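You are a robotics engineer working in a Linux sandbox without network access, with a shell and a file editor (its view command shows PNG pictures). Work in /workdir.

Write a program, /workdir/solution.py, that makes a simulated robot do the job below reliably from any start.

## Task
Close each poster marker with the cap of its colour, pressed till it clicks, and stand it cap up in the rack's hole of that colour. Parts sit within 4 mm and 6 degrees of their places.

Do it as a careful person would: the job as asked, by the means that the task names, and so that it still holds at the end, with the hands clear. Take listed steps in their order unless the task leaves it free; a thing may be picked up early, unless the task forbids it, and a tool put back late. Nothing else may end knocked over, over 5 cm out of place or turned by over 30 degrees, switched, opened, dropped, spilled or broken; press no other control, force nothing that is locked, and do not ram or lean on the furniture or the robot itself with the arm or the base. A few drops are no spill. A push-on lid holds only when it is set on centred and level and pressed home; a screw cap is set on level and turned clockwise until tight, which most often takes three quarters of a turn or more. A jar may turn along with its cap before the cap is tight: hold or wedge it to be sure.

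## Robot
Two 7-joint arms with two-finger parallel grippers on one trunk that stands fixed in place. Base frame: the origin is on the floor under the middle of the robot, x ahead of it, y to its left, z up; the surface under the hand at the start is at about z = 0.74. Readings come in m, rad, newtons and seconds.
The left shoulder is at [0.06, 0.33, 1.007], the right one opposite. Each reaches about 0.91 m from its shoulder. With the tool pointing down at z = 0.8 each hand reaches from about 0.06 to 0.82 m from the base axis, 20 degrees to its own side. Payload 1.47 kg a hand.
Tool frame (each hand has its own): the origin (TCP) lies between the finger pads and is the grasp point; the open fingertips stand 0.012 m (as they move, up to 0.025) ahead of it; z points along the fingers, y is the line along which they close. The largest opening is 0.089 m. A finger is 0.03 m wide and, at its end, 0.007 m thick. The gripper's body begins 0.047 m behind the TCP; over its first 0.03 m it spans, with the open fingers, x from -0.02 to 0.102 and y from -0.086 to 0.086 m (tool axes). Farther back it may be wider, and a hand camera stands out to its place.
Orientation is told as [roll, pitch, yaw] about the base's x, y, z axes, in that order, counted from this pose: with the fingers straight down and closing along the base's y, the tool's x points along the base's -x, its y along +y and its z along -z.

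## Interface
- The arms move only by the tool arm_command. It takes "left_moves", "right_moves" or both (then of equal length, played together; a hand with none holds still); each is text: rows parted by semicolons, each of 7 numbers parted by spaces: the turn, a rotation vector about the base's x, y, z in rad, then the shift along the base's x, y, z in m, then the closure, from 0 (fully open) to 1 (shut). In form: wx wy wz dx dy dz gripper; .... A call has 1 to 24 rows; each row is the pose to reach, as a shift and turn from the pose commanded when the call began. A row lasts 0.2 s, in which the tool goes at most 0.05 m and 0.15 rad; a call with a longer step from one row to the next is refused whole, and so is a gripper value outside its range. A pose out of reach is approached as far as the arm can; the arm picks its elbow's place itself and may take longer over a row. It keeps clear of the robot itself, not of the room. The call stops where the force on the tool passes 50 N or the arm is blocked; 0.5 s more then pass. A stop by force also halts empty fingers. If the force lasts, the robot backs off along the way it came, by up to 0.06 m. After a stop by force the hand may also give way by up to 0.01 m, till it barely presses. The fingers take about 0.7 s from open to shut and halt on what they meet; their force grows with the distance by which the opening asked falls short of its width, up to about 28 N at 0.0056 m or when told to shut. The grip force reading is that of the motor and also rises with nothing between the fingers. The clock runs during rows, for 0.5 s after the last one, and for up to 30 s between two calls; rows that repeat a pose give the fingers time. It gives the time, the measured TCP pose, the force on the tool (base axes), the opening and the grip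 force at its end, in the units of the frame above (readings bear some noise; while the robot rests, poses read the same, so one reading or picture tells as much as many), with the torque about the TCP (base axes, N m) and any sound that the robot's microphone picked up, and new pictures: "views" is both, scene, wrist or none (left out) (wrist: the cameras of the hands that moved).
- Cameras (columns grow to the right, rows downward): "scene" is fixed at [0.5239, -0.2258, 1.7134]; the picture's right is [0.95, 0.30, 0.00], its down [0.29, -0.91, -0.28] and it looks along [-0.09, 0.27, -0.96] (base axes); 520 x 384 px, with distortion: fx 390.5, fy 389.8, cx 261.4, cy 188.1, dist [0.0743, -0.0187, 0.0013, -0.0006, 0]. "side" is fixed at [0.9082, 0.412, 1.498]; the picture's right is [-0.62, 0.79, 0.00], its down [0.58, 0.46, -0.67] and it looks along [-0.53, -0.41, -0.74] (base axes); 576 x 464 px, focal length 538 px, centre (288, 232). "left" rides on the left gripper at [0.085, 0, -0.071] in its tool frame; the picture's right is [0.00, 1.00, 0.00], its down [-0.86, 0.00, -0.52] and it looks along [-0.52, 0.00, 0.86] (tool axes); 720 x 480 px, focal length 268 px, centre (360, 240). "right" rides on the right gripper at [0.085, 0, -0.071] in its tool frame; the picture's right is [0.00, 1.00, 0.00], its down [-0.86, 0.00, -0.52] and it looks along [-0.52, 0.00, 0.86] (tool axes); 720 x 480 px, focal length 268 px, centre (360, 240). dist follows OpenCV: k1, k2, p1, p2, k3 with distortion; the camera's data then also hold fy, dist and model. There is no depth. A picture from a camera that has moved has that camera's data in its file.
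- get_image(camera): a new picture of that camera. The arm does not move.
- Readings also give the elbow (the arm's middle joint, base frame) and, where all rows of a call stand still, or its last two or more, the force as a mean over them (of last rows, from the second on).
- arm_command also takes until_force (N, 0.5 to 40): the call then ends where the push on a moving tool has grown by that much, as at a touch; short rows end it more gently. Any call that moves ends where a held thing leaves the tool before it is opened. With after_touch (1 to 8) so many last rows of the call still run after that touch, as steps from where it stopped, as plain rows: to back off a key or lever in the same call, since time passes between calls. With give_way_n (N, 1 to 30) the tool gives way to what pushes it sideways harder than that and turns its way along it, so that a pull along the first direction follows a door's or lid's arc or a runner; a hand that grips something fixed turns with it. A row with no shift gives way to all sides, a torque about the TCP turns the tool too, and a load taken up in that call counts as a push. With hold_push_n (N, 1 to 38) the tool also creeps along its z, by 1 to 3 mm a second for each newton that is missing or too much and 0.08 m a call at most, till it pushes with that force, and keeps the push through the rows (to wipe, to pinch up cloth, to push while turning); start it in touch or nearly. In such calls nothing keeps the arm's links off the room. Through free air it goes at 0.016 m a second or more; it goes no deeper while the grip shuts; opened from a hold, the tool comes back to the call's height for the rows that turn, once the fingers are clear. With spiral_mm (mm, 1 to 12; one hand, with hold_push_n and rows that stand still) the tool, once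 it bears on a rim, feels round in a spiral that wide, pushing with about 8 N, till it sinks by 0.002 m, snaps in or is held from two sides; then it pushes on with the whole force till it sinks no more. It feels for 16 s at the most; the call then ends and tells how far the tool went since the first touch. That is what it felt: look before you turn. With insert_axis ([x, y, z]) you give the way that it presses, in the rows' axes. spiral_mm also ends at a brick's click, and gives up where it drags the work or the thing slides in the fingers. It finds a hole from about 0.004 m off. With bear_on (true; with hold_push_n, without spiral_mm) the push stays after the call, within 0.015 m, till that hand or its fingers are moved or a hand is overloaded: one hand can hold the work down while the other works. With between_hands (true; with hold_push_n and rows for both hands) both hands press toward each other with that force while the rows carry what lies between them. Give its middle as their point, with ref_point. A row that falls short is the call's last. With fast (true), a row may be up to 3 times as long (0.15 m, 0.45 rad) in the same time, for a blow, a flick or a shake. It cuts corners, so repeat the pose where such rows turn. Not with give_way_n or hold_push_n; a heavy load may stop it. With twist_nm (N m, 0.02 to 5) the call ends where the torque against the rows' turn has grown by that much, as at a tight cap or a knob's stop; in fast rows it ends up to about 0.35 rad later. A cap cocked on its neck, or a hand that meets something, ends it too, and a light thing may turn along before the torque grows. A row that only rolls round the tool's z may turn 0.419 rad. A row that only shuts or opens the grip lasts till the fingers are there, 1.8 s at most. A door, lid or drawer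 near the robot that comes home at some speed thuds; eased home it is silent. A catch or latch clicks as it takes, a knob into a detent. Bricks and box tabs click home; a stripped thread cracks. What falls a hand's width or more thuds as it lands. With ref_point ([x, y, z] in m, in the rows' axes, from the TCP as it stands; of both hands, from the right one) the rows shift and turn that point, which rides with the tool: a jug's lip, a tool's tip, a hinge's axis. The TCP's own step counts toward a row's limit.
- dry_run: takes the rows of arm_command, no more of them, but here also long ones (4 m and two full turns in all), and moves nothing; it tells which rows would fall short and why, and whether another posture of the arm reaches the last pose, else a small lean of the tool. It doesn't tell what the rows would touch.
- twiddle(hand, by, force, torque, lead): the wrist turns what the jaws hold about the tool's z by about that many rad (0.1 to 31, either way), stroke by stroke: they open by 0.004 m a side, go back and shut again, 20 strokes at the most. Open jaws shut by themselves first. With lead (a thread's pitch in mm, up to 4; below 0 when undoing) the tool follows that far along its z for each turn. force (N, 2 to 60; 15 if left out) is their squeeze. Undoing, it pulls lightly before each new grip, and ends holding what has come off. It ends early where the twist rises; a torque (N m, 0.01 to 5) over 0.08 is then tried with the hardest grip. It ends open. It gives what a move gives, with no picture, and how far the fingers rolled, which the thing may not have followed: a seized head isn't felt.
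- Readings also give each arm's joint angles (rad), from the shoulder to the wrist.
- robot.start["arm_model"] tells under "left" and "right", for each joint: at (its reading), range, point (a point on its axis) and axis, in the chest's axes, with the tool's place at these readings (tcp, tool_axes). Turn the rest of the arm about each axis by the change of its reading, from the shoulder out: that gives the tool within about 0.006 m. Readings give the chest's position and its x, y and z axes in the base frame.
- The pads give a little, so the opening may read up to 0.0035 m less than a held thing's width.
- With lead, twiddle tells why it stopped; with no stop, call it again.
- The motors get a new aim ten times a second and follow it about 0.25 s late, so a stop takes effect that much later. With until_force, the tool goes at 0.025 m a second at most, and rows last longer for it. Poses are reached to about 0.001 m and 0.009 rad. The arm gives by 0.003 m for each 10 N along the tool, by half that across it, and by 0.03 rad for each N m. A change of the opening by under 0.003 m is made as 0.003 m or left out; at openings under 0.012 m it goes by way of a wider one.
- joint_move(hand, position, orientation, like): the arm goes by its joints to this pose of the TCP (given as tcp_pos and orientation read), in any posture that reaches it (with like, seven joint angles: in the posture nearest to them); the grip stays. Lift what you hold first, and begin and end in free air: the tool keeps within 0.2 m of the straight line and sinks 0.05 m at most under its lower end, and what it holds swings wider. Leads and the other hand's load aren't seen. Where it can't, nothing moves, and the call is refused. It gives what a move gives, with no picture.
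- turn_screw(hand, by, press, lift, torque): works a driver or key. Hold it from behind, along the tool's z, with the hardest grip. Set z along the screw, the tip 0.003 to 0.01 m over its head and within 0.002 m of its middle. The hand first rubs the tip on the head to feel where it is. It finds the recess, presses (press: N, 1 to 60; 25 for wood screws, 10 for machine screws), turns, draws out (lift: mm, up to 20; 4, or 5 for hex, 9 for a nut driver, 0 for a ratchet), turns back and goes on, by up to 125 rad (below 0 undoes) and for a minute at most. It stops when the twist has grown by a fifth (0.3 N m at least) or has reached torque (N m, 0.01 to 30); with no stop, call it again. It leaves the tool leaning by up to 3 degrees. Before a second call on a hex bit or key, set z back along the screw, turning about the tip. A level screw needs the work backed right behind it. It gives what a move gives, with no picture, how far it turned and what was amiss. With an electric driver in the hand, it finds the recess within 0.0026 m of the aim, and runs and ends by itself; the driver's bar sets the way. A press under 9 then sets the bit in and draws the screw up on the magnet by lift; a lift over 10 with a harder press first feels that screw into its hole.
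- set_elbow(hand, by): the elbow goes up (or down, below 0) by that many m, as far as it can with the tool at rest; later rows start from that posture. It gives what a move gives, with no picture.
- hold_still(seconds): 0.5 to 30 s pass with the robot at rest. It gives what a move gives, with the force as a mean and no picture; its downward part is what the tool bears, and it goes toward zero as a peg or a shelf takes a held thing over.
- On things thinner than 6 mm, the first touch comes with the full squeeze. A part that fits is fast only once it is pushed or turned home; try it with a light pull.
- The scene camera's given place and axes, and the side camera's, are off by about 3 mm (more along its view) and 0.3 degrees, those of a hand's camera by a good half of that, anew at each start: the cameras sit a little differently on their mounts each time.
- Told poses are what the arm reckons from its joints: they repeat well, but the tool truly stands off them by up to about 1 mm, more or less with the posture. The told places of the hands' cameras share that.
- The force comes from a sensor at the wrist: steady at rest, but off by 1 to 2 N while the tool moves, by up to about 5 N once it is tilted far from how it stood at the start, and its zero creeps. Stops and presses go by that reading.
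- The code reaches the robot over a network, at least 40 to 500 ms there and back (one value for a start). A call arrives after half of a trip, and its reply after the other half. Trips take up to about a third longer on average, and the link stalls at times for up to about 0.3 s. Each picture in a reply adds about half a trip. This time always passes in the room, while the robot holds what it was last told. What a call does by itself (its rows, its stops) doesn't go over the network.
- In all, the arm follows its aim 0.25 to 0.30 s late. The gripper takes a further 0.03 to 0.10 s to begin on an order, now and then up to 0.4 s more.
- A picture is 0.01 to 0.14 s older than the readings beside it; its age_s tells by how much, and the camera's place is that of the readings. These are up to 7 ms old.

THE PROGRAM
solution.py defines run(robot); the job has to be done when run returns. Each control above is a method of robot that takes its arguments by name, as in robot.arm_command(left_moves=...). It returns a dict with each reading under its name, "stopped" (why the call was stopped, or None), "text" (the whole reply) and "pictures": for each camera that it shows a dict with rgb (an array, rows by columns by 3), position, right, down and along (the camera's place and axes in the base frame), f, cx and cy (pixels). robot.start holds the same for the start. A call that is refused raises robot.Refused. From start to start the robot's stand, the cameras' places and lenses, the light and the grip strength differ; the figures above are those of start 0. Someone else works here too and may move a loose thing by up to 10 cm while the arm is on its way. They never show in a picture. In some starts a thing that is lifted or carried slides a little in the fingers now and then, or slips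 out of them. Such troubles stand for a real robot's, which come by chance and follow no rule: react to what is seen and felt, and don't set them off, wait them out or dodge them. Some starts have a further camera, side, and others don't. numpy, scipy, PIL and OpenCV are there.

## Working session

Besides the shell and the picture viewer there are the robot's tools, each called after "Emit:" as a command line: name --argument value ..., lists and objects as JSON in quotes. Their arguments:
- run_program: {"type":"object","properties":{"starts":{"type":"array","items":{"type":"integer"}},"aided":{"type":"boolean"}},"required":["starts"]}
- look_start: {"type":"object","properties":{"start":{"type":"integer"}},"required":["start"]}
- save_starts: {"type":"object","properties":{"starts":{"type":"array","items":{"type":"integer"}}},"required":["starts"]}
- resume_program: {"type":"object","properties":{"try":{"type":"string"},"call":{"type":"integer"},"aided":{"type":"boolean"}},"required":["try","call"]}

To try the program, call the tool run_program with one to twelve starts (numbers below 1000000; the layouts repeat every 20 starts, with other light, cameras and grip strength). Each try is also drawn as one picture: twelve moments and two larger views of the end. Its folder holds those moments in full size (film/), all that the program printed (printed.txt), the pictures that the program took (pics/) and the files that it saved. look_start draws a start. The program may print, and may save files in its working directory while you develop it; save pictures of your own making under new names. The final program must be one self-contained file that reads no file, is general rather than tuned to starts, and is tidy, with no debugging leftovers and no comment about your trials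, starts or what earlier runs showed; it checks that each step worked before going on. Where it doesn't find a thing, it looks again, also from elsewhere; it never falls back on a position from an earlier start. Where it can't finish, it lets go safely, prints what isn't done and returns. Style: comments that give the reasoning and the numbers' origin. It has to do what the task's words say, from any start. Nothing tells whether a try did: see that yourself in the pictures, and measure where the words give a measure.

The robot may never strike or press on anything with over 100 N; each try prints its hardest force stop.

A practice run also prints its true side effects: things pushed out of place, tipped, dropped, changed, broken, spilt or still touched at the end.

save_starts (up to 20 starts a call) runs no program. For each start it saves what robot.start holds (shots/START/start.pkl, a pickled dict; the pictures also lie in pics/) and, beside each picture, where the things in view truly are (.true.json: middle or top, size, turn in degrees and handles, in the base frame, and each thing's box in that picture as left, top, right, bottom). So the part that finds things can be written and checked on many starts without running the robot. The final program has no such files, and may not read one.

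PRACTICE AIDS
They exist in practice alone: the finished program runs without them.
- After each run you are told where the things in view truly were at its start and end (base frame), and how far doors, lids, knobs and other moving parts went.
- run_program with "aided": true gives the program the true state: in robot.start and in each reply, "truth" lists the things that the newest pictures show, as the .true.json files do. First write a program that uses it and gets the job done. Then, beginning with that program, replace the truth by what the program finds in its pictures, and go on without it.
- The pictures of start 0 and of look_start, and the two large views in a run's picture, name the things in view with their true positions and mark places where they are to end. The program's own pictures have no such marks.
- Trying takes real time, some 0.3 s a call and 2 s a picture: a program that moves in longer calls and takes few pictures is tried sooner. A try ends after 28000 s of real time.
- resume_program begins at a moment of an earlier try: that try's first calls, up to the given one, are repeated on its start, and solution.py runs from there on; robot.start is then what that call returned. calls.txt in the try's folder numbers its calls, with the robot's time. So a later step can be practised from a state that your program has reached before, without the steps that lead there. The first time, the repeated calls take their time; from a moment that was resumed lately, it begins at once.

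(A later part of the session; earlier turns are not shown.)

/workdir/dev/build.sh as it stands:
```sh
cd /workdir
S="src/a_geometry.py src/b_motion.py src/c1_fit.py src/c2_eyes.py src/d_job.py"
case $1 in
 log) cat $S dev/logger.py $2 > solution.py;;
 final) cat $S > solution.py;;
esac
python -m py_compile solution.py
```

```bash
cd /workdir; sed -n 311,620p src/d_job.py
```

```text
            # After a small correction about a millimetre of error is left, which the neck's cone takes up.
            if tilt > 5 * DEG or np.linalg.norm(aim - cap.base) > 0.004:
                continue
            unloaded = capper.force
            touched = body.glide(capper, p - marker.axis * (MARKER_L - SHOULDER + 0.012), R, touch=TOUCH)
            mouth_at = (capper.rod.base - holder.rod.base) @ marker.axis
            if body.clicked or touched and mouth_at < SHOULDER + 0.007:
                colour = holder.load.colour
                del self.parts[colour, "marker"], self.parts[colour, "cap"]
                holder.load = capper.load = self.parts[colour, "closed"] = Part(colour, "closed")
                capper.grip = capper.grip.slid(-SHOULDER)
                return unloaded
            body.glide(capper, p)
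            on_the_nib += mouth_at > MARKER_L - 0.008
            if on_the_nib == 2:     # no bore takes the nib: the cap is held the wrong way round
                capper.grip = capper.grip.reversed(CAP_L)
                break
        body.glide(capper, capper.p + 0.03 * holder.rod.axis)
        self.lay_down(capper)
        raise Trouble(f"the {holder.load.colour} cap doesn't go on")

    def press(self, pusher, unloaded):
        """Press the cap on with a force that grows till it clicks, the grip slips or 42 N are reached; then ease off.

        The arm is a spring. Measured: a tool gives 0.4 mm/N along its fingers, and 0.87 mm/N and 0.0025 rad/N across
        them. Each step forestalls that bending, undoes what is left of it, and yields to any force from the side."""
        body, part, axis = self.body, pusher.other.load, pusher.other.rod.axis
        p, R = pusher.p, pusher.R
        lever = np.cross(axis, R[:, 2])

        def lean(more):
            shift = 0.0005 * across(pusher.force - unloaded, axis) - axis * more * (0.0004 + 0.00047 * lever @ lever)
            bend = np.clip(turn_between(pusher.R, R) + 0.0025 * more * lever, -0.08, 0.08)
            return body.play({pusher: [np.r_[bend, shift]] * 2})["stopped"]

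        def push():
            return (pusher.force - unloaded) @ axis

        for _ in range(24):
            if body.clicked or (p - pusher.p) @ axis > 0.008 or push() > 42 or lean(3.0):
                break
        for _ in range(6):
            if push() > 2.5:
                lean(-min(push(), 14))
        part.fast = body.clicked

    def press_with_fingertips(self, holder):
        """For a cap that takes more force than a grip on its smooth side can pass on."""
        body, pusher, part = self.body, holder.other, holder.load
        if pusher.load:
            self.let_go(pusher)
        body.shut(pusher)
        grip = self.bring_together(holder, pusher, FINGERTIPS, to_press=True)
        self.look_with_both()
        axis = holder.rod.axis
        p, R = tool_for(grip, holder.rod, pusher.R[:, 1])
        body.glide(pusher, p + 0.012 * axis, R)
        unloaded = pusher.force
        if body.glide(pusher, p - 0.008 * axis, touch=TOUCH):
            self.press(pusher, unloaded)
        body.glide(pusher, p + 0.04 * axis)
        if not part.fast:
            raise Trouble(f"the {part.colour} cap didn't click")

    def let_go(self, hand):
        self.body.open(hand, PASSING)
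        self.body.back_off(hand, 0.06)

    def show(self, holder, grips):
        """Hold the marker out to the other hand, so that both cameras see it. Returns the grip that is made ready."""
        self.body.open(holder.other, PASSING)
        grip = self.bring_together(holder, holder.other, grips, to_press=False)
        self.look_with_both()
        return grip

    def hand_over(self, holder, grips):
        body, taker, part = self.body, holder.other, holder.load
        grip = self.show(holder, grips)
        p, R = tool_for(grip, holder.rod, taker.R[:, 1])
        if np.linalg.norm(p - 0.06 * R[:, 2] - taker.p) > 0.03:
            raise Trouble(f"the {part} has shifted in the fingers")
        body.glide(taker, p - 0.035 * R[:, 2], R)
        if not body.glide(taker, p, touch=TOUCH):
            body.shut(taker)
        if abs(taker.opening - 2 * part.radius) > 0.0045:
            self.let_go(taker)
            raise Trouble(f"the {taker.name} hand missed the {part}")
        taker.load, taker.grip = part, grip
        self.let_go(holder)

    # ---- standing the closed marker in the rack

    def plan_stand(self, hand, grip):
        """The marker comes from the rack's front, its butt 20 mm over the top, and so passes those that stand."""
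        heading = np.arange(-180, 180, 10) * DEG
        mouth = self.bench.mouth(self.colour)

        def station(back, height):
            return tool_for(grip, Rod(mouth - back * self.bench.rack[1][:, 0] + height * UP, UP), level(heading))

        p, R = station(0, -HOLE_DEPTH)
        hand_alone = hand.shape(RELEASE, loaded=False)
        stations = [(p, R), (p - 0.05 * R[:, :, 2], R), station(0, -0.015), station(0, 0.01), station(0.025, 0.015),
                    station(0.05, 0.02)]
        cost, Q = self.body.rate(hand, stations, hand_alone)
        # The camera has to have the butt in its picture and be well to the side, best in front, where no marker hides
        # the hole. Its picture ends 11 degrees behind the fingers' direction.
        sight = grip.base - CAMERA
        if np.arctan2(sight[0], sight[2]) > 8 * DEG or np.linalg.norm(across(sight, grip.axis)) < 0.07:
            cost += np.inf
        cost += 0.3 * (1 - unit(across(apply(R, sight), UP)) @ self.bench.rack[1][:, 0])
        i = self.cheapest(cost)
        return Plan(cost[i], Q[i], *(x[i] for x in stations[-1]), grip, RELEASE)

    def grip_for_standing(self, part):
        """Returns the hand that can stand the marker as it holds it; passes the marker on till there is one. Returns
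        None if the marker turns out to have dropped into its hole."""
        def standing_grips(hand):
            rated = [(grip, penalty + self.plan_stand(hand, grip).cost) for grip, penalty in STANDING_GRIPS]
            return sorted((pair for pair in rated if pair[1] < 2.5), key=lambda pair: pair[1])[:2]

        def first_grips(hand):
            passing = 0.5 if standing_grips(hand.other) else 10
            others = [(grip, penalty + passing) for grip, penalty in BARREL_GRIPS + ANY_GRIPS["closed"]]
            return standing_grips(hand) + others

        by_the_barrel = [(lying_grip(0.050, 90), 0.0)]
        for _ in range(7):
            holders = self.holders(part)
            if not holders:
                self.get_up(part, {hand: first_grips(hand) for hand in self.hands})
                if part.racked:
                    return None
                continue
            top = holders[-1]
            by_cap = top.held_at > 0.09
            if by_cap:
                if len(holders) == 1 and not part.sure:
                    self.show(top, by_the_barrel)
                better = standing_grips(top)
                if self.plan_stand(top, top.grip).cost < (better[0][1] + 0.6 if better else 2.5):
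                    if len(holders) == 2:
                        self.let_go(holders[0])
                    return top
            if len(holders) == 2:
                self.let_go(top)
            elif by_cap:
                self.hand_over(top, by_the_barrel)
            elif standing_grips(top.other):
                self.hand_over(top, standing_grips(top.other))
            else:
                self.lay_down(top)
        raise Trouble(f"no hand can stand the {part}")

    def stand(self, hand):
        body, part = self.body, hand.load
        part.sure = False     # should this fail, the other hand's camera is to check the grip

        def look():
            view = self.eyes.look(hand)
            if not self.eyes.rack_in_place([view]):
                raise Trouble("the rack is no longer where it was")
            self.eyes.measure_held([view], with_rack=True)

        for looks in range(4):
            plan = self.plan_stand(hand, hand.grip)
            if not np.isfinite(plan.cost):
                raise Trouble(f"the {hand.name} hand can't reach the {part.colour} hole")
            if looks and hand.is_near(plan.p, plan.R):
                break
            body.travel(hand, plan.posture)
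            look()
        else:
            raise Trouble(f"the place of the {part.colour} hole doesn't settle")

        # The hole leaves 1.7 mm of play. Where the butt meets the rim all the same, it is tried round about.
        nudges = iter(np.vstack([np.zeros((2, 3)), 0.0025 * level(np.arange(5) * 144 * DEG)]))
        for _ in range(7):
            mouth = self.bench.mouth(part.colour)
            p, R = tool_for(hand.grip, Rod(mouth + 0.008 * UP, UP), plan.R[:, 1])
            miss, tilt = np.linalg.norm(mouth + 0.008 * UP - hand.rod.base), np.linalg.norm(swing(hand.rod.axis, UP))
            if miss > 0.08 or tilt > 25 * DEG:
                raise Trouble(f"the {part} has shifted in the fingers")
            if miss < 0.004 and tilt < 3 * DEG:
                p += next(nudges)
                body.glide(hand, p, R)
                # The hole's floor has to be felt, and at about its depth.
                touched = body.glide(hand, p - (HOLE_DEPTH + 0.018) * UP, R, touch=TOUCH)
                if touched and mouth[2] - hand.rod.base[2] > HOLE_DEPTH - 0.012:
                    break
            body.glide(hand, p, R)
            look()
        else:
            body.glide(hand, hand.p + 0.02 * UP)
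            raise Trouble(f"the {part} doesn't go into its hole")
        body.glide(hand, hand.p + 0.001 * UP)
        body.open(hand, RELEASE)
        part.rod, part.racked = self.bench.seat(part.colour), True
        body.back_off(hand, 0.05)
        self.eyes.check_racked([part], [self.eyes.look(hand)])
        if not part.racked:
            raise Trouble(f"the {part} isn't standing in its hole")

    # ---- the whole

    def put_down(self, hand):
        if hand.load and hand.load is hand.other.load:
            self.let_go(self.holders(hand.load)[-1])
        if hand.load:
            self.lay_down(hand)

    def finish(self, colour):
        """Take one colour from whatever state it is in to the end."""
        self.colour = colour
        # What is held is laid down and taken anew if it is astray, and at every third failure; but not if a loose cap
        # would fall off it.
        for hand in self.hands:
            if part := hand.load:
                afresh = (part.astray or self.failures[colour] in (3, 6, 9)) and (part.fast or part.kind != "closed")
                if afresh or part.colour != colour:
                    self.put_down(hand)
        self.sort_out_loose_caps()
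        if (colour, "closed") not in self.parts:
            holder, capper = self.fetch(self.parts[colour, "marker"], self.parts[colour, "cap"])
            self.body.clicked = False
            self.press(capper, self.put_cap_on(holder, capper))
            self.look_with_both()
        part = self.parts[colour, "closed"]
        if not part.fast:
            self.press_with_fingertips(self.holders(part)[0])
        if hand := self.grip_for_standing(part):
            self.stand(hand)

    def sort_out_loose_caps(self):
        """A cap that hasn't clicked stays on only while the marker is held nib up; else they are two parts again."""
        for (colour, kind), part in list(self.parts.items()):
            if kind == "closed" and not part.fast:
                holders = self.holders(part)
                part.fast = self.body.clicked and colour == self.colour
                if not part.fast and not (holders and holders[0].held_at < 0.09):
                    del self.parts[colour, kind]
                    self.parts.update({(colour, kind): Part(colour, kind) for kind in ("marker", "cap")})
                    for hand in holders:
                        hand.load, hand.grip = self.parts[colour, "cap"], hand.grip.slid(SHOULDER)

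    def to_do(self):
        return [colour for colour in COLOURS
                if not ((colour, "closed") in self.parts and self.parts[colour, "closed"].racked)]

    def next_colour(self):
        """What is in hand is finished first. Else the holes are filled from the middle between the arms outward, as
        the hands come from the sides; a colour that keeps failing waits till the others have made room."""
        def rank(colour):
            in_hand = any(hand.load and hand.load.colour == colour for hand in self.hands)
            return self.failures[colour] // TRIES, not in_hand, abs(self.bench.mouth(colour)[1])
        return min((colour for colour in self.to_do() if self.failures[colour] < 3 * TRIES), key=rank, default=None)

    def attempt(self, step, *arguments):
        """Tells whether a step went through. A degenerate fit ends in a ValueError, which is one more setback."""
        try:
            step(*arguments)
            return True
        except (Trouble, self.body.robot.Refused, ValueError) as trouble:
            print(f"Setback: {trouble}.")
            self.sort_out_loose_caps()
            return False

    def check_all(self):
        """A last look at the whole rack, from in front."""
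        views = self.eyes.look_at(self.hands[0], self.bench.rack[0] + 0.04 * UP, 0, 25, 0.3) or [self.eyes.look()]
        self.eyes.rack_in_place(views)
        self.eyes.check_racked([part for part in self.parts.values() if part.racked], views)

    def work(self):
        for _ in range(3):
            while colour := self.next_colour():
                self.failures[colour] += not self.attempt(self.finish, colour)
            if self.attempt(self.check_all) and not self.next_colour():
                break

    def set_down_below(self, hand):
        """The last resort: lower the load till it touches something, and let go of it there."""
        height = self.bench.height(placed(hand.shape(), hand.p, hand.R))
        self.body.glide(hand, hand.p - (height + 0.01) * UP, touch=TOUCH)
        self.let_go(hand)

    def run(self):
        if any(self.attempt(self.eyes.survey) for _ in range(4)):
            self.work()
        for hand in self.hands:
            for step in (self.put_down, self.put_down, self.set_down_below):
                if hand.load:
                    self.attempt(step, hand)
        for hand in self.hands:
            self.attempt(self.body.stand_by, hand, 2)
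        undone = self.to_do()
        print(f"Not done: {', '.join(undone)}." if undone else "All markers are closed and stand in the rack.")


def run(robot):
    Job(robot).run()
```

```bash
cd /workdir; awk '{n=substr($2,2)+0} n>=47&&n<=56' runs/032_start3102/notes.txt | sed 's/array//g; s/  */ /g' | cut -c1-230 | head -40; echo; sed -n 48,56p runs/032_start3102/calls.txt | cut -c1-260
```

```text
 100.2 #47 route left False 4
 104.8 #50 MOVED yellow poster marker cap [0.645, 0.172, 0.766] -> [0.641, 0.125, 0.758] 148.0 89
 106.5 #51 MOVED yellow poster marker cap [0.641, 0.125, 0.758] -> [0.661, 0.069, 0.758] -56.0 90
 107.8 #52 MOVED yellow poster marker cap [0.661, 0.069, 0.758] -> [0.66, 0.073, 0.758] -58.0 90
 107.8 #52 TROUBLE the left arm fell short: out of reach
 107.8 #52 finish black
 107.8 #52 put_cap_on left right
 107.8 #52 bring_together left right
 107.8 #52 route left False 3
 114.9 #55 route right True None
 114.9 #55 TROUBLE no free way for the right arm
 114.9 #55 finish black
 114.9 #55 put_cap_on left right
 114.9 #55 bring_together left right
 114.9 #55 route left False 3

48 101.6 s joint_move
49 103.2 s joint_move
50 104.8 s joint_move
51 106.5 s joint_move
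52 107.8 s joint_move
53 112.0 s joint_move
54 113.5 s joint_move
55 114.9 s arm_command
56 119.1 s joint_move
```

```bash
cd /workdir; awk '{n=substr($2,2)+0} n>=46&&n<=52' runs/032_start2307/notes.txt | sed 's/array//g; s/  */ /g' | cut -c1-230 | head -30; echo; sed -n 47,53p runs/032_start2307/calls.txt | cut -c1-260
```

```text
 99.0 #50 TROUBLE the left arm fell short: out of reach
 99.0 #50 finish green
 99.0 #50 put_cap_on left right
 99.0 #50 bring_together left right
 99.0 #50 stand_by right
 99.0 #50 stand_by right
 103.3 #51 route left True 4

47 93.8 s joint_move
48 95.8 s joint_move
49 97.8 s joint_move
50 99.0 s joint_move
51 103.3 s joint_move
52 104.6 s joint_move
53 106.2 s joint_move
```

```bash
cd /workdir; grep -n -E "^\s*#|\"\"\"|  # " src/c1_fit.py src/c2_eyes.py | cut -d: -f3- | sed 's/^ *//' | cut -c1-200
```

```text
# ------------------------------------------------------------------------------------------------ reading the pictures
"""Colours on a log scale, where a change of light is a mere shift; the 8 keeps the grain in dark places small."""
"""Brightness and two colour differences. The latter count more: black and the board differ in little else."""
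"""For each stuff and each of 64^3 tones, how alike they are. The ranges were read off the cameras' pictures."""
# Black is told from the shadows on the board by the board's excess of green.
"""A picture with its camera, and the robot's shape (as balls) at that time."""
BOARD_HUE = np.array([-0.24, 0.0, 0.04])     # tone(rgb) - tone(g) of the work board
self.rays = np.dstack([pixels, np.ones(pixels.shape[:2])]) @ self.axes.T     # of every other pixel; depth 1
# The board's even colour serves to take out the camera's colour cast.
"""Shift and turn the camera in its own axes."""
"""Pixels of points in the camera's own axes."""
"""For every other pixel, the depth at which the robot, these balls or the rack's box block the sight."""
# The camera's own fingers also spoil the outline of what lies just before them.
# A hand's camera sits inside one of its hand's balls; those that reach behind the lens are left out.
depth[int(self.centre[1] + 0.7 * self.focal[1]) // 2:] = 0     # the gripper's palm fills the bottom rows
# How far a guess may be off, along and about a thing's axes. Those of a part are its own axis, a direction that is
# level or the one in which the fingers close, and the third.
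MOUNT_SPREAD = spread_of((1.7, 1.7, 2.7), (0.2, 0.2, 0.2))      # a hand camera's, as stated; a fixed one has twice that
PICTURE_SPREAD = spread_of((0.6, 0.6, 0.6), (0.08, 0.08, 0.08))     # the told poses are off by up to 1 mm
HELD_REACH = spread_of((4, 2, 3), (0, 4, 1.5))      # how far round its guess a held part is looked for
SLID_REACH = spread_of((15, 1, 4), (0, 5, 1))       # and if it may have slid in the fingers,
SWUNG_REACH = spread_of((15, 1, 10), (0, 40, 1))    # or have swung round in them
RACKED = spread_of((4, 0.7, 0.7), (0, 3, 3))        # the hole leaves the marker 3.4 mm of play over 34 mm
"""Something to be found by its outline. `origin` and `axes` are the guess of its pose, and `spread` tells how far
that may be off along and about those axes. Each point of the outline has a stuff inside and maybe one outside."""
# What an edge counts for if the colour inside it is wrong, or is whitish as under glare. These are raised only
# where the place is known roughly, since they also let other things pass for the shape.
spill = 0.5      # how much the inside's colour counts against an edge if it is also found outside
hiding = 1.0     # how much a point that is out of sight counts against a pose
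"""For each of many camera places in the shape's frame: the points, the outline's direction there, a direction
that leads outward, and whether the inside may be any colour."""
"""The outline at many poses, in a camera's axes: its points, and the outward normals of the planes through
the camera that touch it there."""
"""How well the colours at `width` on either side of each outline point agree with it, and if it is in sight."""
# The rim of a glossy part mirrors what is round it, so its colour is also taken from further in.
"""How well many poses fit all of the looks, each a view and its cover: a miss in one of them spoils it."""
"""A factor that favours poses near the guess, so that a highlight or a thing behind can't lead a search off."""
"""The best pose near any of many: the best few are scattered again and again, ever more finely. The match tells
the score, and the share of the outline in sight, in the look where each is least."""
if len(looks) > 1 and width < 0.002:     # two cameras don't agree more closely than this
"""Where the outline's points truly lie in the picture, to a part of a pixel, and how far to trust each."""
"""The rims of the holes and of the colour dots."""
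"""A round part: its two sides and the rims of its ends and label. Its axis is x, its origin at `pivot`."""
rows = []    # s, radius, side (or 0 on a rim), angle on the rim, way the rim faces, is an end, inside, outside
# Of an end that faces the camera the far rim is the outline; such a face may mirror the window.
"""Least squares over the poses of the shapes and small corrections to those of the cameras, each held back by its
unknown too, shared by all its pictures; the corrections to these seats are returned."""
for tolerance in (12.0, 5.0, 2.0, 1.0, 0.6, 0.6):     # pixels; points further off than this count for little
# Neighbouring points err alike, so each is trusted only to a pixel.
# ------------------------------------------------------------------------------------------------------ finding things
# Ways to look at the bench, as (heading toward the arm's own side, lean of the fingers). They differ in both so that
# each error of a camera's mount shifts the rack another way in each picture, and can be told from the rack's place.
SEEN_WELL = 0.35      # share of an outline that must be in sight for a verdict on it
"""Scores of true matches are about 0.8, and 0.55 for black, which stands out less from the board."""
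"""Keeps the bench's records, and the hands' records of what they hold, true to the pictures."""
self.mirages = []     # (part, place) that a look from afar gave and a close one refuted
"""Go and take a picture of a place; returns a list of that view, or an empty one if the arm can't get there."""
# The fingers leave the picture free from 11 degrees behind their direction to 41 degrees ahead of it.
"""Ever more pictures, from ever more sides, of the bench round a place."""
"""What hides a part (or, with None, the rack) in a view."""
# Its outline is lost against the rack's marks of its own colour, so these are blotted out near the lens.
"""Look for a shape within reach of its guess. Returns the match, and the sighting for `adjust`."""
"""The score of a shape as it stands over all these views, and how much of it they show (1 for a full view)."""
"""Random points, one at each of these heights, where the picture shows spots or strips of a stuff."""
# ---- the rack
"""How much each dot looks like each colour, summed over the views in which it shows."""
"""Whether the dots' colours fit the known order clearly better when shifted by whole holes."""
"""Search the whole bench for the rack. Tells whether all of it was found."""
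# A match that is out by whole holes is nearly as good, so those are tried too.
"""Whether the rack is where it was, for all that these views show. If it is not, it is looked for."""
"""Find the rack, calibrate the cameras on it, read its colours and find the parts."""
if np.sort(colours[holes, order])[1] < 0.15:     # six sure ones settle the seventh
# ---- parts on the bench
"""The shape of a part that lies, stands or leans as this rod says."""
"""The best match for a part in a view for each way in which it may rest: lying or standing on the board; if
thorough, also on the table beside the board and, for a marker, standing on the rack or leaning on something."""
s = np.zeros(len(slope))     # where the seed is on the part, counted from its middle
if part.kind != "cap":       # on the coloured piece at the butt, or on that at the other end
if part.kind != "cap" and freedom is not UPRIGHT:     # the label alone matches both ways round
"""Rules out places beyond reach, those where a close look has found nothing and, for a cap, those within its
marker's barrel, whose coloured ends look just like a cap. Parts that only touch overlap by less than 12 mm."""
"""The place of a part that fits all these views best, or None. One picture alone can't always tell a standing
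cap from a lying one, nor a black one from a shadow. The score has to be convincing with `doubt` to spare."""
"""Markers come first, since a marker's coloured end passes for a cap unless that marker is known."""
"""Look for the loose parts whose places are unknown, or plainly empty. Till a part is seen elsewhere its old
place is kept, so that the hands keep off it."""
"""A cap's outline is the same both ways round. But across its closed end the tones spread by 0.05 to 0.11, and
across its bore, with its light and shade, by more. Each view votes, by how large it shows an end."""
"""Look closely, from two sides, at where a part seems to be; at a lying cap also from its ends."""
"""Look, from ever more sides, till the places of these parts are sure."""
"""Place a part exactly from a close view. If it is not where it was, it has to be examined anew."""
# ---- parts in the hands and in the rack
"""The shape of a hand's load, and its sightings. The fingers centre a part between them, so it is looked for in
leaves depth and slant open, so it takes two to tell that a part has swung round, or that a cap has slid."""
if part.colour == "black":     # the fingers, the floor and the wall pass for black as well
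shape.lenience, shape.hiding = 0.35, 1.0     # against the window and the wall its colour is less sure
least = 0.4 if len(views) > 1 else 0.48     # true matches score 0.6 or more; a lone view has none to check it
"""Correct the grips of the hands that took these views and, with_rack, the rack's place, all in one fit. A fit
clings to the old grip, so it is repeated from the new one where a part has slid."""
if not seen and hand.load.kind != "cap":     # a cap may be all but hidden by the fingers
"""Whether any of these views shows a closed marker standing cap up on the floor of its hole."""
"""See that these markers stand in their holes. Those that no look from any side shows there are lost."""
```

```bash
cd /workdir; sh dev/build.sh final && cp solution.py dev/final_d.py; md5sum solution.py; grep -n -E "truth|open\(['\"]|pickle|_P\(|FAKED|import os|imwrite" solution.py; awk 'length>120' solution.py | wc -l; python -m pyflakes solution.py 2>&1 | head
```

```text
d0f6f923acf9aba77d1cfd65a52f66df  solution.py
0
python3.13: No module named pyflakes
```

Emit:
run_program --starts '[4004,4106,4208,4310,4412,4514,4616,4718,4801,4903,5005,5111]' --aided false

```text
start 4004: the program ran to its end; ended at 791 s after 560 calls; force stops 0; side effects: none; picture: runs/033_start4004/film.png
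truly, at the start (base frame, m): red poster marker middle [0.544, -0.319, 0.757], turned 90.0 degrees; orange poster marker middle [0.544, 0.156, 0.757], turned 90.0 degrees; yellow poster marker middle [0.544, -0.219, 0.757], turned 90.0 degrees; green poster marker middle [0.544, 0.248, 0.757], turned 90.0 degrees; blue poster marker middle [0.544, 0.11, 0.757], turned 90.0 degrees; purple poster marker middle [0.526, -0.269, 0.757], turned 90.0 degrees; black poster marker middle [0.526, 0.202, 0.757], turned 90.0 degrees; red poster marker cap middle [0.49, -0.014, 0.766], turned 90.0 degrees; orange poster marker cap middle [0.545, -0.122, 0.766], turned 90.0 degrees; yellow poster marker cap middle [0.545, 0.022, 0.766], turned 90.0 degrees; green poster marker cap middle [0.49, -0.086, 0.766], turned 90.0 degrees; blue poster marker cap middle [0.49, -0.158, 0.766], turned 90.0 degrees; purple poster marker cap middle [0.49, 0.058, 0.766], turned 90.0 degrees; black poster marker cap middle [0.545, -0.05, 0.766], turned 90.0 degrees; marker work board middle [0.59, -0.05, 0.746], turned -90.0 degrees; marker rack middle [0.678, -0.05, 0.772], turned -90.0 degrees
truly, at the end (base frame, m): red poster marker middle [0.684, 0.064, 0.825], turned 44.0 degrees; orange poster marker middle [0.684, 0.027, 0.825], turned 80.0 degrees; yellow poster marker middle [0.685, -0.012, 0.825], turned 177.0 degrees; green poster marker middle [0.684, -0.049, 0.825], turned 44.0 degrees; blue poster marker middle [0.684, -0.088, 0.825], turned 160.0 degrees; purple poster marker middle [0.684, -0.126, 0.825], turned -152.0 degrees; black poster marker middle [0.684, -0.164, 0.825], turned -58.0 degrees; red poster marker cap middle [0.684, 0.064, 0.882], turned 6.0 degrees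; orange poster marker cap middle [0.684, 0.027, 0.882], turned -22.0 degrees; yellow poster marker cap middle [0.685, -0.012, 0.882], turned 72.0 degrees; green poster marker cap middle [0.684, -0.049, 0.882], turned -40.0 degrees; blue poster marker cap middle [0.684, -0.088, 0.882], turned -115.0 degrees; purple poster marker cap middle [0.684, -0.126, 0.882], turned -55.0 degrees; black poster marker cap middle [0.684, -0.164, 0.882], turned 96.0 degrees
Setback: the orange cap slipped out of the fingers.
All markers are closed and stand in the rack.

start 4106: the program ran to its end; ended at 971 s after 582 calls; force stops 0; side effects: none; picture: runs/033_start4106/film.png
truly, at the start (base frame, m): red poster marker middle [0.644, -0.219, 0.757], turned 90.0 degrees; orange poster marker middle [0.644, 0.256, 0.757], turned 90.0 degrees; yellow poster marker middle [0.644, -0.119, 0.757], turned 90.0 degrees; green poster marker middle [0.644, 0.348, 0.757], turned 90.0 degrees; blue poster marker middle [0.644, 0.21, 0.757], turned 90.0 degrees; purple poster marker middle [0.626, -0.169, 0.757], turned 90.0 degrees; black poster marker middle [0.626, 0.302, 0.757], turned 90.0 degrees; red poster marker cap middle [0.59, 0.086, 0.766], turned 90.0 degrees; orange poster marker cap middle [0.645, -0.022, 0.766], turned 90.0 degrees; yellow poster marker cap middle [0.645, 0.122, 0.766], turned 90.0 degrees; green poster marker cap middle [0.59, 0.014, 0.766], turned 90.0 degrees; blue poster marker cap middle [0.59, -0.058, 0.766], turned 90.0 degrees; purple poster marker cap middle [0.59, 0.158, 0.766], turned 90.0 degrees; black poster marker cap middle [0.645, 0.05, 0.766], turned 90.0 degrees
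truly, at the end (base frame, m): red poster marker middle [0.785, 0.164, 0.825], turned 129.0 degrees; orange poster marker middle [0.784, 0.127, 0.825], turned -11.0 degrees; yellow poster marker middle [0.785, 0.088, 0.825], turned 169.0 degrees; green poster marker middle [0.784, 0.05, 0.825], turned -6.0 degrees; blue poster marker middle [0.784, 0.012, 0.825], turned 175.0 degrees; purple poster marker middle [0.784, -0.026, 0.825], turned 8.0 degrees; black poster marker middle [0.785, -0.064, 0.825], turned -141.0 degrees; red poster marker cap middle [0.785, 0.164, 0.882], turned -175.0 degrees; orange poster marker cap middle [0.784, 0.127, 0.882], turned -75.0 degrees; yellow poster marker cap middle [0.785, 0.088, 0.882], turned 105.0 degrees; green poster marker cap middle [0.784, 0.05, 0.882], turned -60.0 degrees; blue poster marker cap middle [0.784, 0.012, 0.882], turned 165.0 degrees; purple poster marker cap middle [0.784, -0.026, 0.882], turned -115.0 degrees; black poster marker cap middle [0.785, -0.064, 0.882], turned 180.0 degrees
All markers are closed and stand in the rack.

start 4208: the program ran to its end; ended at 920 s after 686 calls; force stops 0; side effects: none; picture: runs/033_start4208/film.png
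truly, at the start (base frame, m): red poster marker middle [0.644, -0.369, 0.757], turned 90.0 degrees; orange poster marker middle [0.644, 0.106, 0.757], turned 90.0 degrees; yellow poster marker middle [0.644, -0.269, 0.757], turned 90.0 degrees; green poster marker middle [0.644, 0.198, 0.757], turned 90.0 degrees; blue poster marker middle [0.644, 0.06, 0.757], turned 90.0 degrees; purple poster marker middle [0.626, -0.319, 0.757], turned 90.0 degrees; black poster marker middle [0.626, 0.152, 0.757], turned 90.0 degrees; red poster marker cap middle [0.59, -0.064, 0.766], turned 90.0 degrees; orange poster marker cap middle [0.645, -0.172, 0.766], turned 90.0 degrees; yellow poster marker cap middle [0.645, -0.028, 0.766], turned 90.0 degrees; green poster marker cap middle [0.59, -0.136, 0.766], turned 90.0 degrees; blue poster marker cap middle [0.59, -0.208, 0.766], turned 90.0 degrees; purple poster marker cap middle [0.59, 0.008, 0.766], turned 90.0 degrees; black poster marker cap middle [0.645, -0.1, 0.766], turned 90.0 degrees
truly, at the end (base frame, m): red poster marker middle [0.783, 0.015, 0.825], turned 175.0 degrees; orange poster marker middle [0.784, -0.023, 0.825], turned -15.0 degrees; yellow poster marker middle [0.784, -0.062, 0.825], turned 174.0 degrees; green poster marker middle [0.784, -0.1, 0.825], turned 12.0 degrees; blue poster marker middle [0.785, -0.137, 0.825], turned 30.0 degrees; purple poster marker middle [0.784, -0.176, 0.825], turned 75.0 degrees; black poster marker middle [0.784, -0.214, 0.825], turned -139.0 degrees; red poster marker cap middle [0.783, 0.015, 0.882], turned 45.0 degrees; orange poster marker cap middle [0.784, -0.023, 0.882], turned -70.0 degrees; yellow poster marker cap middle [0.784, -0.062, 0.882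], turned -91.0 degrees; green poster marker cap middle [0.784, -0.1, 0.882], turned -25.0 degrees; blue poster marker cap middle [0.785, -0.137, 0.882], turned -21.0 degrees; purple poster marker cap middle [0.784, -0.176, 0.882], turned -161.0 degrees; black poster marker cap middle [0.784, -0.214, 0.882], turned 46.0 degrees
Setback: the left hand can't reach the purple hole.
Setback: the left hand can't reach the purple hole.
Setback: the left hand can't reach the purple hole.
All markers are closed and stand in the rack.

start 4310: the program ran to its end; ended at 767 s after 565 calls; force stops 0; side effects: none; picture: runs/033_start4310/film.png
truly, at the start (base frame, m): red poster marker middle [0.594, -0.219, 0.757], turned 90.0 degrees; orange poster marker middle [0.594, 0.256, 0.757], turned 90.0 degrees; yellow poster marker middle [0.594, -0.119, 0.757], turned 90.0 degrees; green poster marker middle [0.594, 0.348, 0.757], turned 90.0 degrees; blue poster marker middle [0.594, 0.21, 0.757], turned 90.0 degrees; purple poster marker middle [0.576, -0.169, 0.757], turned 90.0 degrees; black poster marker middle [0.576, 0.302, 0.757], turned 90.0 degrees; red poster marker cap middle [0.54, 0.086, 0.766], turned 90.0 degrees; orange poster marker cap middle [0.595, -0.022, 0.766], turned 90.0 degrees; yellow poster marker cap middle [0.595, 0.122, 0.766], turned 90.0 degrees; green poster marker cap middle [0.54, 0.014, 0.766], turned 90.0 degrees; blue poster marker cap middle [0.54, -0.058, 0.766], turned 90.0 degrees; purple poster marker cap middle [0.54, 0.158, 0.766], turned 90.0 degrees; black poster marker cap middle [0.595, 0.05, 0.766], turned 90.0 degrees; marker work board middle [0.64, 0.05, 0.746], turned -90.0 degrees
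truly, at the end (base frame, m): red poster marker middle [0.734, 0.164, 0.825], turned 79.0 degrees; orange poster marker middle [0.735, 0.126, 0.825], turned 5.0 degrees; yellow poster marker middle [0.734, 0.087, 0.825], turned -93.0 degrees; green poster marker middle [0.734, 0.051, 0.825], turned -7.0 degrees; blue poster marker middle [0.734, 0.012, 0.825], turned 176.0 degrees; purple poster marker middle [0.734, -0.026, 0.825], turned -175.0 degrees; black poster marker middle [0.734, -0.064, 0.825], turned -113.0 degrees; red poster marker cap middle [0.734, 0.164, 0.882], turned 61.0 degrees; orange poster marker cap middle [0.735, 0.126, 0.882], turned -75.0 degrees; yellow poster marker cap middle [0.734, 0.087, 0.882], turned -124.0 degrees; green poster marker cap middle [0.734, 0.051, 0.882], turned -61.0 degrees; blue poster marker cap middle [0.734, 0.012, 0.882], turned -151.0 degrees; purple poster marker cap middle [0.734, -0.026, 0.882], turned 74.0 degrees; black poster marker cap middle [0.734, -0.064, 0.882], turned -4.0 degrees
All markers are closed and stand in the rack.

start 4412: the program ran to its end; ended at 921 s after 619 calls; force stops 0; side effects: none; picture: runs/033_start4412/film.png
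truly, at the start (base frame, m): red poster marker middle [0.544, -0.219, 0.757], turned 90.0 degrees; orange poster marker middle [0.544, 0.256, 0.757], turned 90.0 degrees; yellow poster marker middle [0.544, -0.119, 0.757], turned 90.0 degrees; green poster marker middle [0.544, 0.348, 0.757], turned 90.0 degrees; blue poster marker middle [0.544, 0.21, 0.757], turned 90.0 degrees; purple poster marker middle [0.526, -0.169, 0.757], turned 90.0 degrees; black poster marker middle [0.526, 0.302, 0.757], turned 90.0 degrees; red poster marker cap middle [0.49, 0.086, 0.766], turned 90.0 degrees; orange poster marker cap middle [0.545, -0.022, 0.766], turned 90.0 degrees; yellow poster marker cap middle [0.545, 0.122, 0.766], turned 90.0 degrees; green poster marker cap middle [0.49, 0.014, 0.766], turned 90.0 degrees; blue poster marker cap middle [0.49, -0.058, 0.766], turned 90.0 degrees; purple poster marker cap middle [0.49, 0.158, 0.766], turned 90.0 degrees; black poster marker cap middle [0.545, 0.05, 0.766], turned 90.0 degrees; marker work board middle [0.59, 0.05, 0.746], turned -90.0 degrees; marker rack middle [0.678, 0.05, 0.772], turned -90.0 degrees
truly, at the end (base frame, m): red poster marker middle [0.684, 0.165, 0.825], turned 78.0 degrees; orange poster marker middle [0.684, 0.126, 0.825], turned -2.0 degrees; yellow poster marker middle [0.684, 0.089, 0.825], turned 72.0 degrees; green poster marker middle [0.684, 0.051, 0.825], turned -6.0 degrees; blue poster marker middle [0.684, 0.013, 0.825], turned 164.0 degrees; purple poster marker middle [0.684, -0.026, 0.825], turned 10.0 degrees; black poster marker middle [0.684, -0.063, 0.825], turned -2.0 degrees; red poster marker cap middle [0.684, 0.165, 0.882], turned 64.0 degrees; orange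 poster marker cap middle [0.684, 0.126, 0.882], turned 55.0 degrees; yellow poster marker cap middle [0.684, 0.089, 0.882], turned 154.0 degrees; green poster marker cap middle [0.684, 0.051, 0.882], turned 150.0 degrees; blue poster marker cap middle [0.684, 0.013, 0.882], turned -145.0 degrees; purple poster marker cap middle [0.684, -0.026, 0.882], turned -120.0 degrees; black poster marker cap middle [0.684, -0.063, 0.882], turned 81.0 degrees
Setback: the purple cap slipped out of the fingers.
Setback: the purple cap has to wait till its neighbours are gone.
Setback: the purple cap has to wait till its neighbours are gone.
Setback: the purple cap has to wait till its neighbours are gone.
All markers are closed and stand in the rack.

start 4514: the program ran to its end; ended at 945 s after 598 calls; force stops 0; side effects: none; picture: runs/033_start4514/film.png
truly, at the start (base frame, m): red poster marker middle [0.594, -0.219, 0.757], turned 90.0 degrees; orange poster marker middle [0.594, 0.256, 0.757], turned 90.0 degrees; yellow poster marker middle [0.594, -0.119, 0.757], turned 90.0 degrees; green poster marker middle [0.594, 0.348, 0.757], turned 90.0 degrees; blue poster marker middle [0.594, 0.21, 0.757], turned 90.0 degrees; purple poster marker middle [0.576, -0.169, 0.757], turned 90.0 degrees; black poster marker middle [0.576, 0.302, 0.757], turned 90.0 degrees; red poster marker cap middle [0.54, 0.086, 0.766], turned 90.0 degrees; orange poster marker cap middle [0.595, -0.022, 0.766], turned 90.0 degrees; yellow poster marker cap middle [0.595, 0.122, 0.766], turned 90.0 degrees; green poster marker cap middle [0.54, 0.014, 0.766], turned 90.0 degrees; blue poster marker cap middle [0.54, -0.058, 0.766], turned 90.0 degrees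; purple poster marker cap middle [0.54, 0.158, 0.766], turned 90.0 degrees; black poster marker cap middle [0.595, 0.05, 0.766], turned 90.0 degrees; marker work board middle [0.64, 0.05, 0.746], turned -90.0 degrees; marker rack middle [0.728, 0.05, 0.772], turned -90.0 degrees
truly, at the end (base frame, m): red poster marker middle [0.734, 0.164, 0.825], turned 48.0 degrees; orange poster marker middle [0.735, 0.127, 0.825], turned -11.0 degrees; yellow poster marker middle [0.734, 0.088, 0.825], turned 129.0 degrees; green poster marker middle [0.734, 0.05, 0.825], turned -7.0 degrees; blue poster marker middle [0.734, 0.013, 0.825], turned 176.0 degrees; purple poster marker middle [0.735, -0.026, 0.825], turned -174.0 degrees; black poster marker middle [0.734, -0.063, 0.825], turned -112.0 degrees; red poster marker cap middle [0.734, 0.164, 0.882], turned 31.0 degrees; orange poster marker cap middle [0.735, 0.127, 0.882], turned 45.0 degrees; yellow poster marker cap middle [0.734, 0.088, 0.882], turned 95.0 degrees; green poster marker cap middle [0.734, 0.05, 0.882], turned -90.0 degrees; blue poster marker cap middle [0.734, 0.013, 0.882], turned -154.0 degrees; purple poster marker cap middle [0.735, -0.026, 0.882], turned -106.0 degrees; black poster marker cap middle [0.734, -0.063, 0.882], turned -9.0 degrees
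All markers are closed and stand in the rack.

start 4616: the program ran to its end; ended at 1005 s after 627 calls; force stops 0; side effects: none; picture: runs/033_start4616/film.png
truly, at the start (base frame, m): red poster marker middle [0.544, -0.219, 0.757], turned 90.0 degrees; orange poster marker middle [0.544, 0.256, 0.757], turned 90.0 degrees; yellow poster marker middle [0.544, -0.119, 0.757], turned 90.0 degrees; green poster marker middle [0.544, 0.348, 0.757], turned 90.0 degrees; blue poster marker middle [0.544, 0.21, 0.757], turned 90.0 degrees; purple poster marker middle [0.526, -0.169, 0.757], turned 90.0 degrees; black poster marker middle [0.526, 0.302, 0.757], turned 90.0 degrees; red poster marker cap middle [0.49, 0.086, 0.766], turned 90.0 degrees; orange poster marker cap middle [0.545, -0.022, 0.766], turned 90.0 degrees; yellow poster marker cap middle [0.545, 0.122, 0.766], turned 90.0 degrees; green poster marker cap middle [0.49, 0.014, 0.766], turned 90.0 degrees; blue poster marker cap middle [0.49, -0.058, 0.766], turned 90.0 degrees; purple poster marker cap middle [0.49, 0.158, 0.766], turned 90.0 degrees; black poster marker cap middle [0.545, 0.05, 0.766], turned 90.0 degrees; marker work board middle [0.59, 0.05, 0.746], turned -90.0 degrees; marker rack middle [0.678, 0.05, 0.772], turned -90.0 degrees
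truly, at the end (base frame, m): red poster marker middle [0.684, 0.166, 0.825], turned 79.0 degrees; orange poster marker middle [0.685, 0.127, 0.825], turned -2.0 degrees; yellow poster marker middle [0.685, 0.089, 0.825], turned 101.0 degrees; green poster marker middle [0.685, 0.051, 0.825], turned 169.0 degrees; blue poster marker middle [0.685, 0.013, 0.825], turned 166.0 degrees; purple poster marker middle [0.684, -0.025, 0.825], turned -165.0 degrees; black poster marker middle [0.684, -0.063, 0.825], turned -70.0 degrees; red poster marker cap middle [0.684, 0.166, 0.882], turned 29.0 degrees; orange poster marker cap middle [0.685, 0.127, 0.882], turned 70.0 degrees; yellow poster marker cap middle [0.685, 0.089, 0.882], turned 57.0 degrees; green poster marker cap middle [0.685, 0.051, 0.882], turned -90.0 degrees; blue poster marker cap middle [0.685, 0.013, 0.882], turned -144.0 degrees; purple poster marker cap middle [0.684, -0.025, 0.882], turned 84.0 degrees; black poster marker cap middle [0.684, -0.063, 0.882], turned 10.0 degrees
Setback: the yellow cap doesn't go on.
All markers are closed and stand in the rack.

start 4718: the program ran to its end; ended at 927 s after 564 calls; force stops 0; side effects: none; picture: runs/033_start4718/film.png
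truly, at the start (base frame, m): red poster marker middle [0.544, -0.219, 0.757], turned 90.0 degrees; orange poster marker middle [0.544, 0.256, 0.757], turned 90.0 degrees; yellow poster marker middle [0.544, -0.119, 0.757], turned 90.0 degrees; green poster marker middle [0.544, 0.348, 0.757], turned 90.0 degrees; blue poster marker middle [0.544, 0.21, 0.757], turned 90.0 degrees; purple poster marker middle [0.526, -0.169, 0.757], turned 90.0 degrees; black poster marker middle [0.526, 0.302, 0.757], turned 90.0 degrees; red poster marker cap middle [0.49, 0.086, 0.766], turned 90.0 degrees; orange poster marker cap middle [0.545, -0.022, 0.766], turned 90.0 degrees; yellow poster marker cap middle [0.545, 0.122, 0.766], turned 90.0 degrees; green poster marker cap middle [0.49, 0.014, 0.766], turned 90.0 degrees; blue poster marker cap middle [0.49, -0.058, 0.766], turned 90.0 degrees; purple poster marker cap middle [0.49, 0.158, 0.766], turned 90.0 degrees; black poster marker cap middle [0.545, 0.05, 0.766], turned 90.0 degrees; marker work board middle [0.59, 0.05, 0.746], turned -90.0 degrees; marker rack middle [0.678, 0.05, 0.772], turned -90.0 degrees
truly, at the end (base frame, m): red poster marker middle [0.684, 0.165, 0.825], turned 69.0 degrees; orange poster marker middle [0.684, 0.126, 0.825], turned -1.0 degrees; yellow poster marker middle [0.683, 0.089, 0.825], turned 82.0 degrees; green poster marker middle [0.684, 0.051, 0.825], turned 162.0 degrees; blue poster marker middle [0.685, 0.012, 0.825], turned 166.0 degrees; purple poster marker middle [0.684, -0.026, 0.825], turned 6.0 degrees; black poster marker middle [0.684, -0.063, 0.825], turned 0.0 degrees; red poster marker cap middle [0.684, 0.165, 0.882], turned 51.0 degrees; orange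 poster marker cap middle [0.684, 0.126, 0.882], turned 56.0 degrees; yellow poster marker cap middle [0.683, 0.089, 0.882], turned 164.0 degrees; green poster marker cap middle [0.684, 0.051, 0.882], turned -130.0 degrees; blue poster marker cap middle [0.685, 0.012, 0.882], turned -145.0 degrees; purple poster marker cap middle [0.684, -0.026, 0.882], turned -109.0 degrees; black poster marker cap middle [0.684, -0.063, 0.882], turned 96.0 degrees
All markers are closed and stand in the rack.

start 4801: the program ran to its end; ended at 766 s after 581 calls; force stops 0; side effects: none; picture: runs/033_start4801/film.png
truly, at the start (base frame, m): red poster marker middle [0.644, -0.369, 0.757], turned 90.0 degrees; orange poster marker middle [0.644, 0.106, 0.757], turned 90.0 degrees; yellow poster marker middle [0.644, -0.269, 0.757], turned 90.0 degrees; green poster marker middle [0.644, 0.198, 0.757], turned 90.0 degrees; blue poster marker middle [0.644, 0.06, 0.757], turned 90.0 degrees; purple poster marker middle [0.626, -0.319, 0.757], turned 90.0 degrees; black poster marker middle [0.626, 0.152, 0.757], turned 90.0 degrees; red poster marker cap middle [0.59, -0.064, 0.766], turned 90.0 degrees; orange poster marker cap middle [0.645, -0.172, 0.766], turned 90.0 degrees; yellow poster marker cap middle [0.645, -0.028, 0.766], turned 90.0 degrees; green poster marker cap middle [0.59, -0.136, 0.766], turned 90.0 degrees; blue poster marker cap middle [0.59, -0.208, 0.766], turned 90.0 degrees; purple poster marker cap middle [0.59, 0.008, 0.766], turned 90.0 degrees; black poster marker cap middle [0.645, -0.1, 0.766], turned 90.0 degrees
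truly, at the end (base frame, m): red poster marker middle [0.784, 0.013, 0.825], turned 175.0 degrees; orange poster marker middle [0.785, -0.024, 0.825], turned 40.0 degrees; yellow poster marker middle [0.784, -0.063, 0.825], turned 171.0 degrees; green poster marker middle [0.784, -0.1, 0.825], turned 41.0 degrees; blue poster marker middle [0.784, -0.138, 0.825], turned 39.0 degrees; purple poster marker middle [0.784, -0.177, 0.825], turned -4.0 degrees; black poster marker middle [0.785, -0.215, 0.825], turned -119.0 degrees; red poster marker cap middle [0.784, 0.013, 0.882], turned 45.0 degrees; orange poster marker cap middle [0.785, -0.024, 0.882], turned 5.0 degrees; yellow poster marker cap middle [0.784, -0.063, 0.882], turned 150.0 degrees; green poster marker cap middle [0.784, -0.1, 0.882], turned 5.0 degrees; blue poster marker cap middle [0.784, -0.138, 0.882], turned -10.0 degrees; purple poster marker cap middle [0.784, -0.177, 0.882], turned 119.0 degrees; black poster marker cap middle [0.785, -0.215, 0.882], turned 5.0 degrees
All markers are closed and stand in the rack.

start 4903: the program ran to its end; ended at 761 s after 585 calls; force stops 0; side effects: none; picture: runs/033_start4903/film.png
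truly, at the start (base frame, m): red poster marker middle [0.594, -0.219, 0.757], turned 90.0 degrees; orange poster marker middle [0.594, 0.256, 0.757], turned 90.0 degrees; yellow poster marker middle [0.594, -0.119, 0.757], turned 90.0 degrees; green poster marker middle [0.594, 0.348, 0.757], turned 90.0 degrees; blue poster marker middle [0.594, 0.21, 0.757], turned 90.0 degrees; purple poster marker middle [0.576, -0.169, 0.757], turned 90.0 degrees; black poster marker middle [0.576, 0.302, 0.757], turned 90.0 degrees; red poster marker cap middle [0.54, 0.086, 0.766], turned 90.0 degrees; orange poster marker cap middle [0.595, -0.022, 0.766], turned 90.0 degrees; yellow poster marker cap middle [0.595, 0.122, 0.766], turned 90.0 degrees; green poster marker cap middle [0.54, 0.014, 0.766], turned 90.0 degrees; blue poster marker cap middle [0.54, -0.058, 0.766], turned 90.0 degrees; purple poster marker cap middle [0.54, 0.158, 0.766], turned 90.0 degrees; black poster marker cap middle [0.595, 0.05, 0.766], turned 90.0 degrees; marker work board middle [0.64, 0.05, 0.746], turned -90.0 degrees; marker rack middle [0.728, 0.05, 0.772], turned -90.0 degrees
truly, at the end (base frame, m): red poster marker middle [0.735, 0.164, 0.825], turned 1.0 degrees; orange poster marker middle [0.734, 0.126, 0.825], turned -13.0 degrees; yellow poster marker middle [0.734, 0.088, 0.825], turned -89.0 degrees; green poster marker middle [0.734, 0.05, 0.825], turned 174.0 degrees; blue poster marker middle [0.734, 0.012, 0.825], turned 166.0 degrees; purple poster marker middle [0.734, -0.026, 0.825], turned 3.0 degrees; black poster marker middle [0.734, -0.064, 0.825], turned -174.0 degrees; red poster marker cap middle [0.735, 0.164, 0.882], turned -19.0 degrees; orange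 poster marker cap middle [0.734, 0.126, 0.882], turned -74.0 degrees; yellow poster marker cap middle [0.734, 0.088, 0.882], turned -6.0 degrees; green poster marker cap middle [0.734, 0.05, 0.882], turned -150.0 degrees; blue poster marker cap middle [0.734, 0.012, 0.882], turned -145.0 degrees; purple poster marker cap middle [0.734, -0.026, 0.882], turned -166.0 degrees; black poster marker cap middle [0.734, -0.064, 0.882], turned 107.0 degrees
All markers are closed and stand in the rack.

start 5005: the program ran to its end; ended at 785 s after 530 calls; force stops 0; side effects: none; picture: runs/033_start5005/film.png
truly, at the start (base frame, m): red poster marker middle [0.544, -0.219, 0.757], turned 90.0 degrees; orange poster marker middle [0.544, 0.256, 0.757], turned 90.0 degrees; yellow poster marker middle [0.544, -0.119, 0.757], turned 90.0 degrees; green poster marker middle [0.544, 0.348, 0.757], turned 90.0 degrees; blue poster marker middle [0.544, 0.21, 0.757], turned 90.0 degrees; purple poster marker middle [0.526, -0.169, 0.757], turned 90.0 degrees; black poster marker middle [0.526, 0.302, 0.757], turned 90.0 degrees; red poster marker cap middle [0.49, 0.086, 0.766], turned 90.0 degrees; orange poster marker cap middle [0.545, -0.022, 0.766], turned 90.0 degrees; yellow poster marker cap middle [0.545, 0.122, 0.766], turned 90.0 degrees; green poster marker cap middle [0.49, 0.014, 0.766], turned 90.0 degrees; blue poster marker cap middle [0.49, -0.058, 0.766], turned 90.0 degrees; purple poster marker cap middle [0.49, 0.158, 0.766], turned 90.0 degrees; black poster marker cap middle [0.545, 0.05, 0.766], turned 90.0 degrees; marker work board middle [0.59, 0.05, 0.746], turned -90.0 degrees; marker rack middle [0.678, 0.05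, 0.772], turned -90.0 degrees
truly, at the end (base frame, m): red poster marker middle [0.684, 0.165, 0.825], turned 81.0 degrees; orange poster marker middle [0.685, 0.127, 0.825], turned -1.0 degrees; yellow poster marker middle [0.684, 0.089, 0.825], turned 3.0 degrees; green poster marker middle [0.684, 0.051, 0.825], turned 164.0 degrees; blue poster marker middle [0.684, 0.013, 0.825], turned 175.0 degrees; purple poster marker middle [0.684, -0.025, 0.825], turned 5.0 degrees; black poster marker middle [0.684, -0.062, 0.825], turned 90.0 degrees; red poster marker cap middle [0.684, 0.165, 0.882], turned 29.0 degrees; orange poster marker cap middle [0.685, 0.127, 0.882], turned 55.0 degrees; yellow poster marker cap middle [0.684, 0.089, 0.882], turned 84.0 degrees; green poster marker cap middle [0.684, 0.051, 0.882], turned 108.0 degrees; blue poster marker cap middle [0.684, 0.013, 0.882], turned -135.0 degrees; purple poster marker cap middle [0.684, -0.025, 0.882], turned 75.0 degrees; black poster marker cap middle [0.684, -0.062, 0.882], turned -174.0 degrees
All markers are closed and stand in the rack.

start 5111: the program ran to its end; ended at 935 s after 525 calls; force stops 0; side effects: none; picture: runs/033_start5111/film.png
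truly, at the start (base frame, m): red poster marker middle [0.544, -0.319, 0.757], turned 90.0 degrees; orange poster marker middle [0.544, 0.156, 0.757], turned 90.0 degrees; yellow poster marker middle [0.544, -0.219, 0.757], turned 90.0 degrees; green poster marker middle [0.544, 0.248, 0.757], turned 90.0 degrees; blue poster marker middle [0.544, 0.11, 0.757], turned 90.0 degrees; purple poster marker middle [0.526, -0.269, 0.757], turned 90.0 degrees; black poster marker middle [0.526, 0.202, 0.757], turned 90.0 degrees; red poster marker cap middle [0.49, -0.014, 0.766], turned 90.0 degrees; orange poster marker cap middle [0.545, -0.122, 0.766], turned 90.0 degrees; yellow poster marker cap middle [0.545, 0.022, 0.766], turned 90.0 degrees; green poster marker cap middle [0.49, -0.086, 0.766], turned 90.0 degrees; blue poster marker cap middle [0.49, -0.158, 0.766], turned 90.0 degrees; purple poster marker cap middle [0.49, 0.058, 0.766], turned 90.0 degrees; black poster marker cap middle [0.545, -0.05, 0.766], turned 90.0 degrees; marker work board middle [0.59, -0.05, 0.746], turned -90.0 degrees; marker rack middle [0.678, -0.05, 0.772], turned -90.0 degrees
truly, at the end (base frame, m): red poster marker middle [0.684, 0.064, 0.825], turned 0.0 degrees; orange poster marker middle [0.685, 0.026, 0.825], turned -7.0 degrees; yellow poster marker middle [0.685, -0.012, 0.825], turned -4.0 degrees; green poster marker middle [0.684, -0.05, 0.825], turned 92.0 degrees; blue poster marker middle [0.684, -0.088, 0.825], turned 88.0 degrees; purple poster marker middle [0.684, -0.125, 0.825], turned 0.0 degrees; black poster marker middle [0.685, -0.164, 0.825], turned -118.0 degrees; red poster marker cap middle [0.684, 0.064, 0.882], turned -51.0 degrees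; orange poster marker cap middle [0.685, 0.026, 0.882], turned 105.0 degrees; yellow poster marker cap middle [0.685, -0.012, 0.882], turned 60.0 degrees; green poster marker cap middle [0.684, -0.05, 0.882], turned 26.0 degrees; blue poster marker cap middle [0.684, -0.088, 0.882], turned 25.0 degrees; purple poster marker cap middle [0.684, -0.125, 0.882], turned 110.0 degrees; black poster marker cap middle [0.685, -0.164, 0.882], turned 35.0 degrees
All markers are closed and stand in the rack.
```

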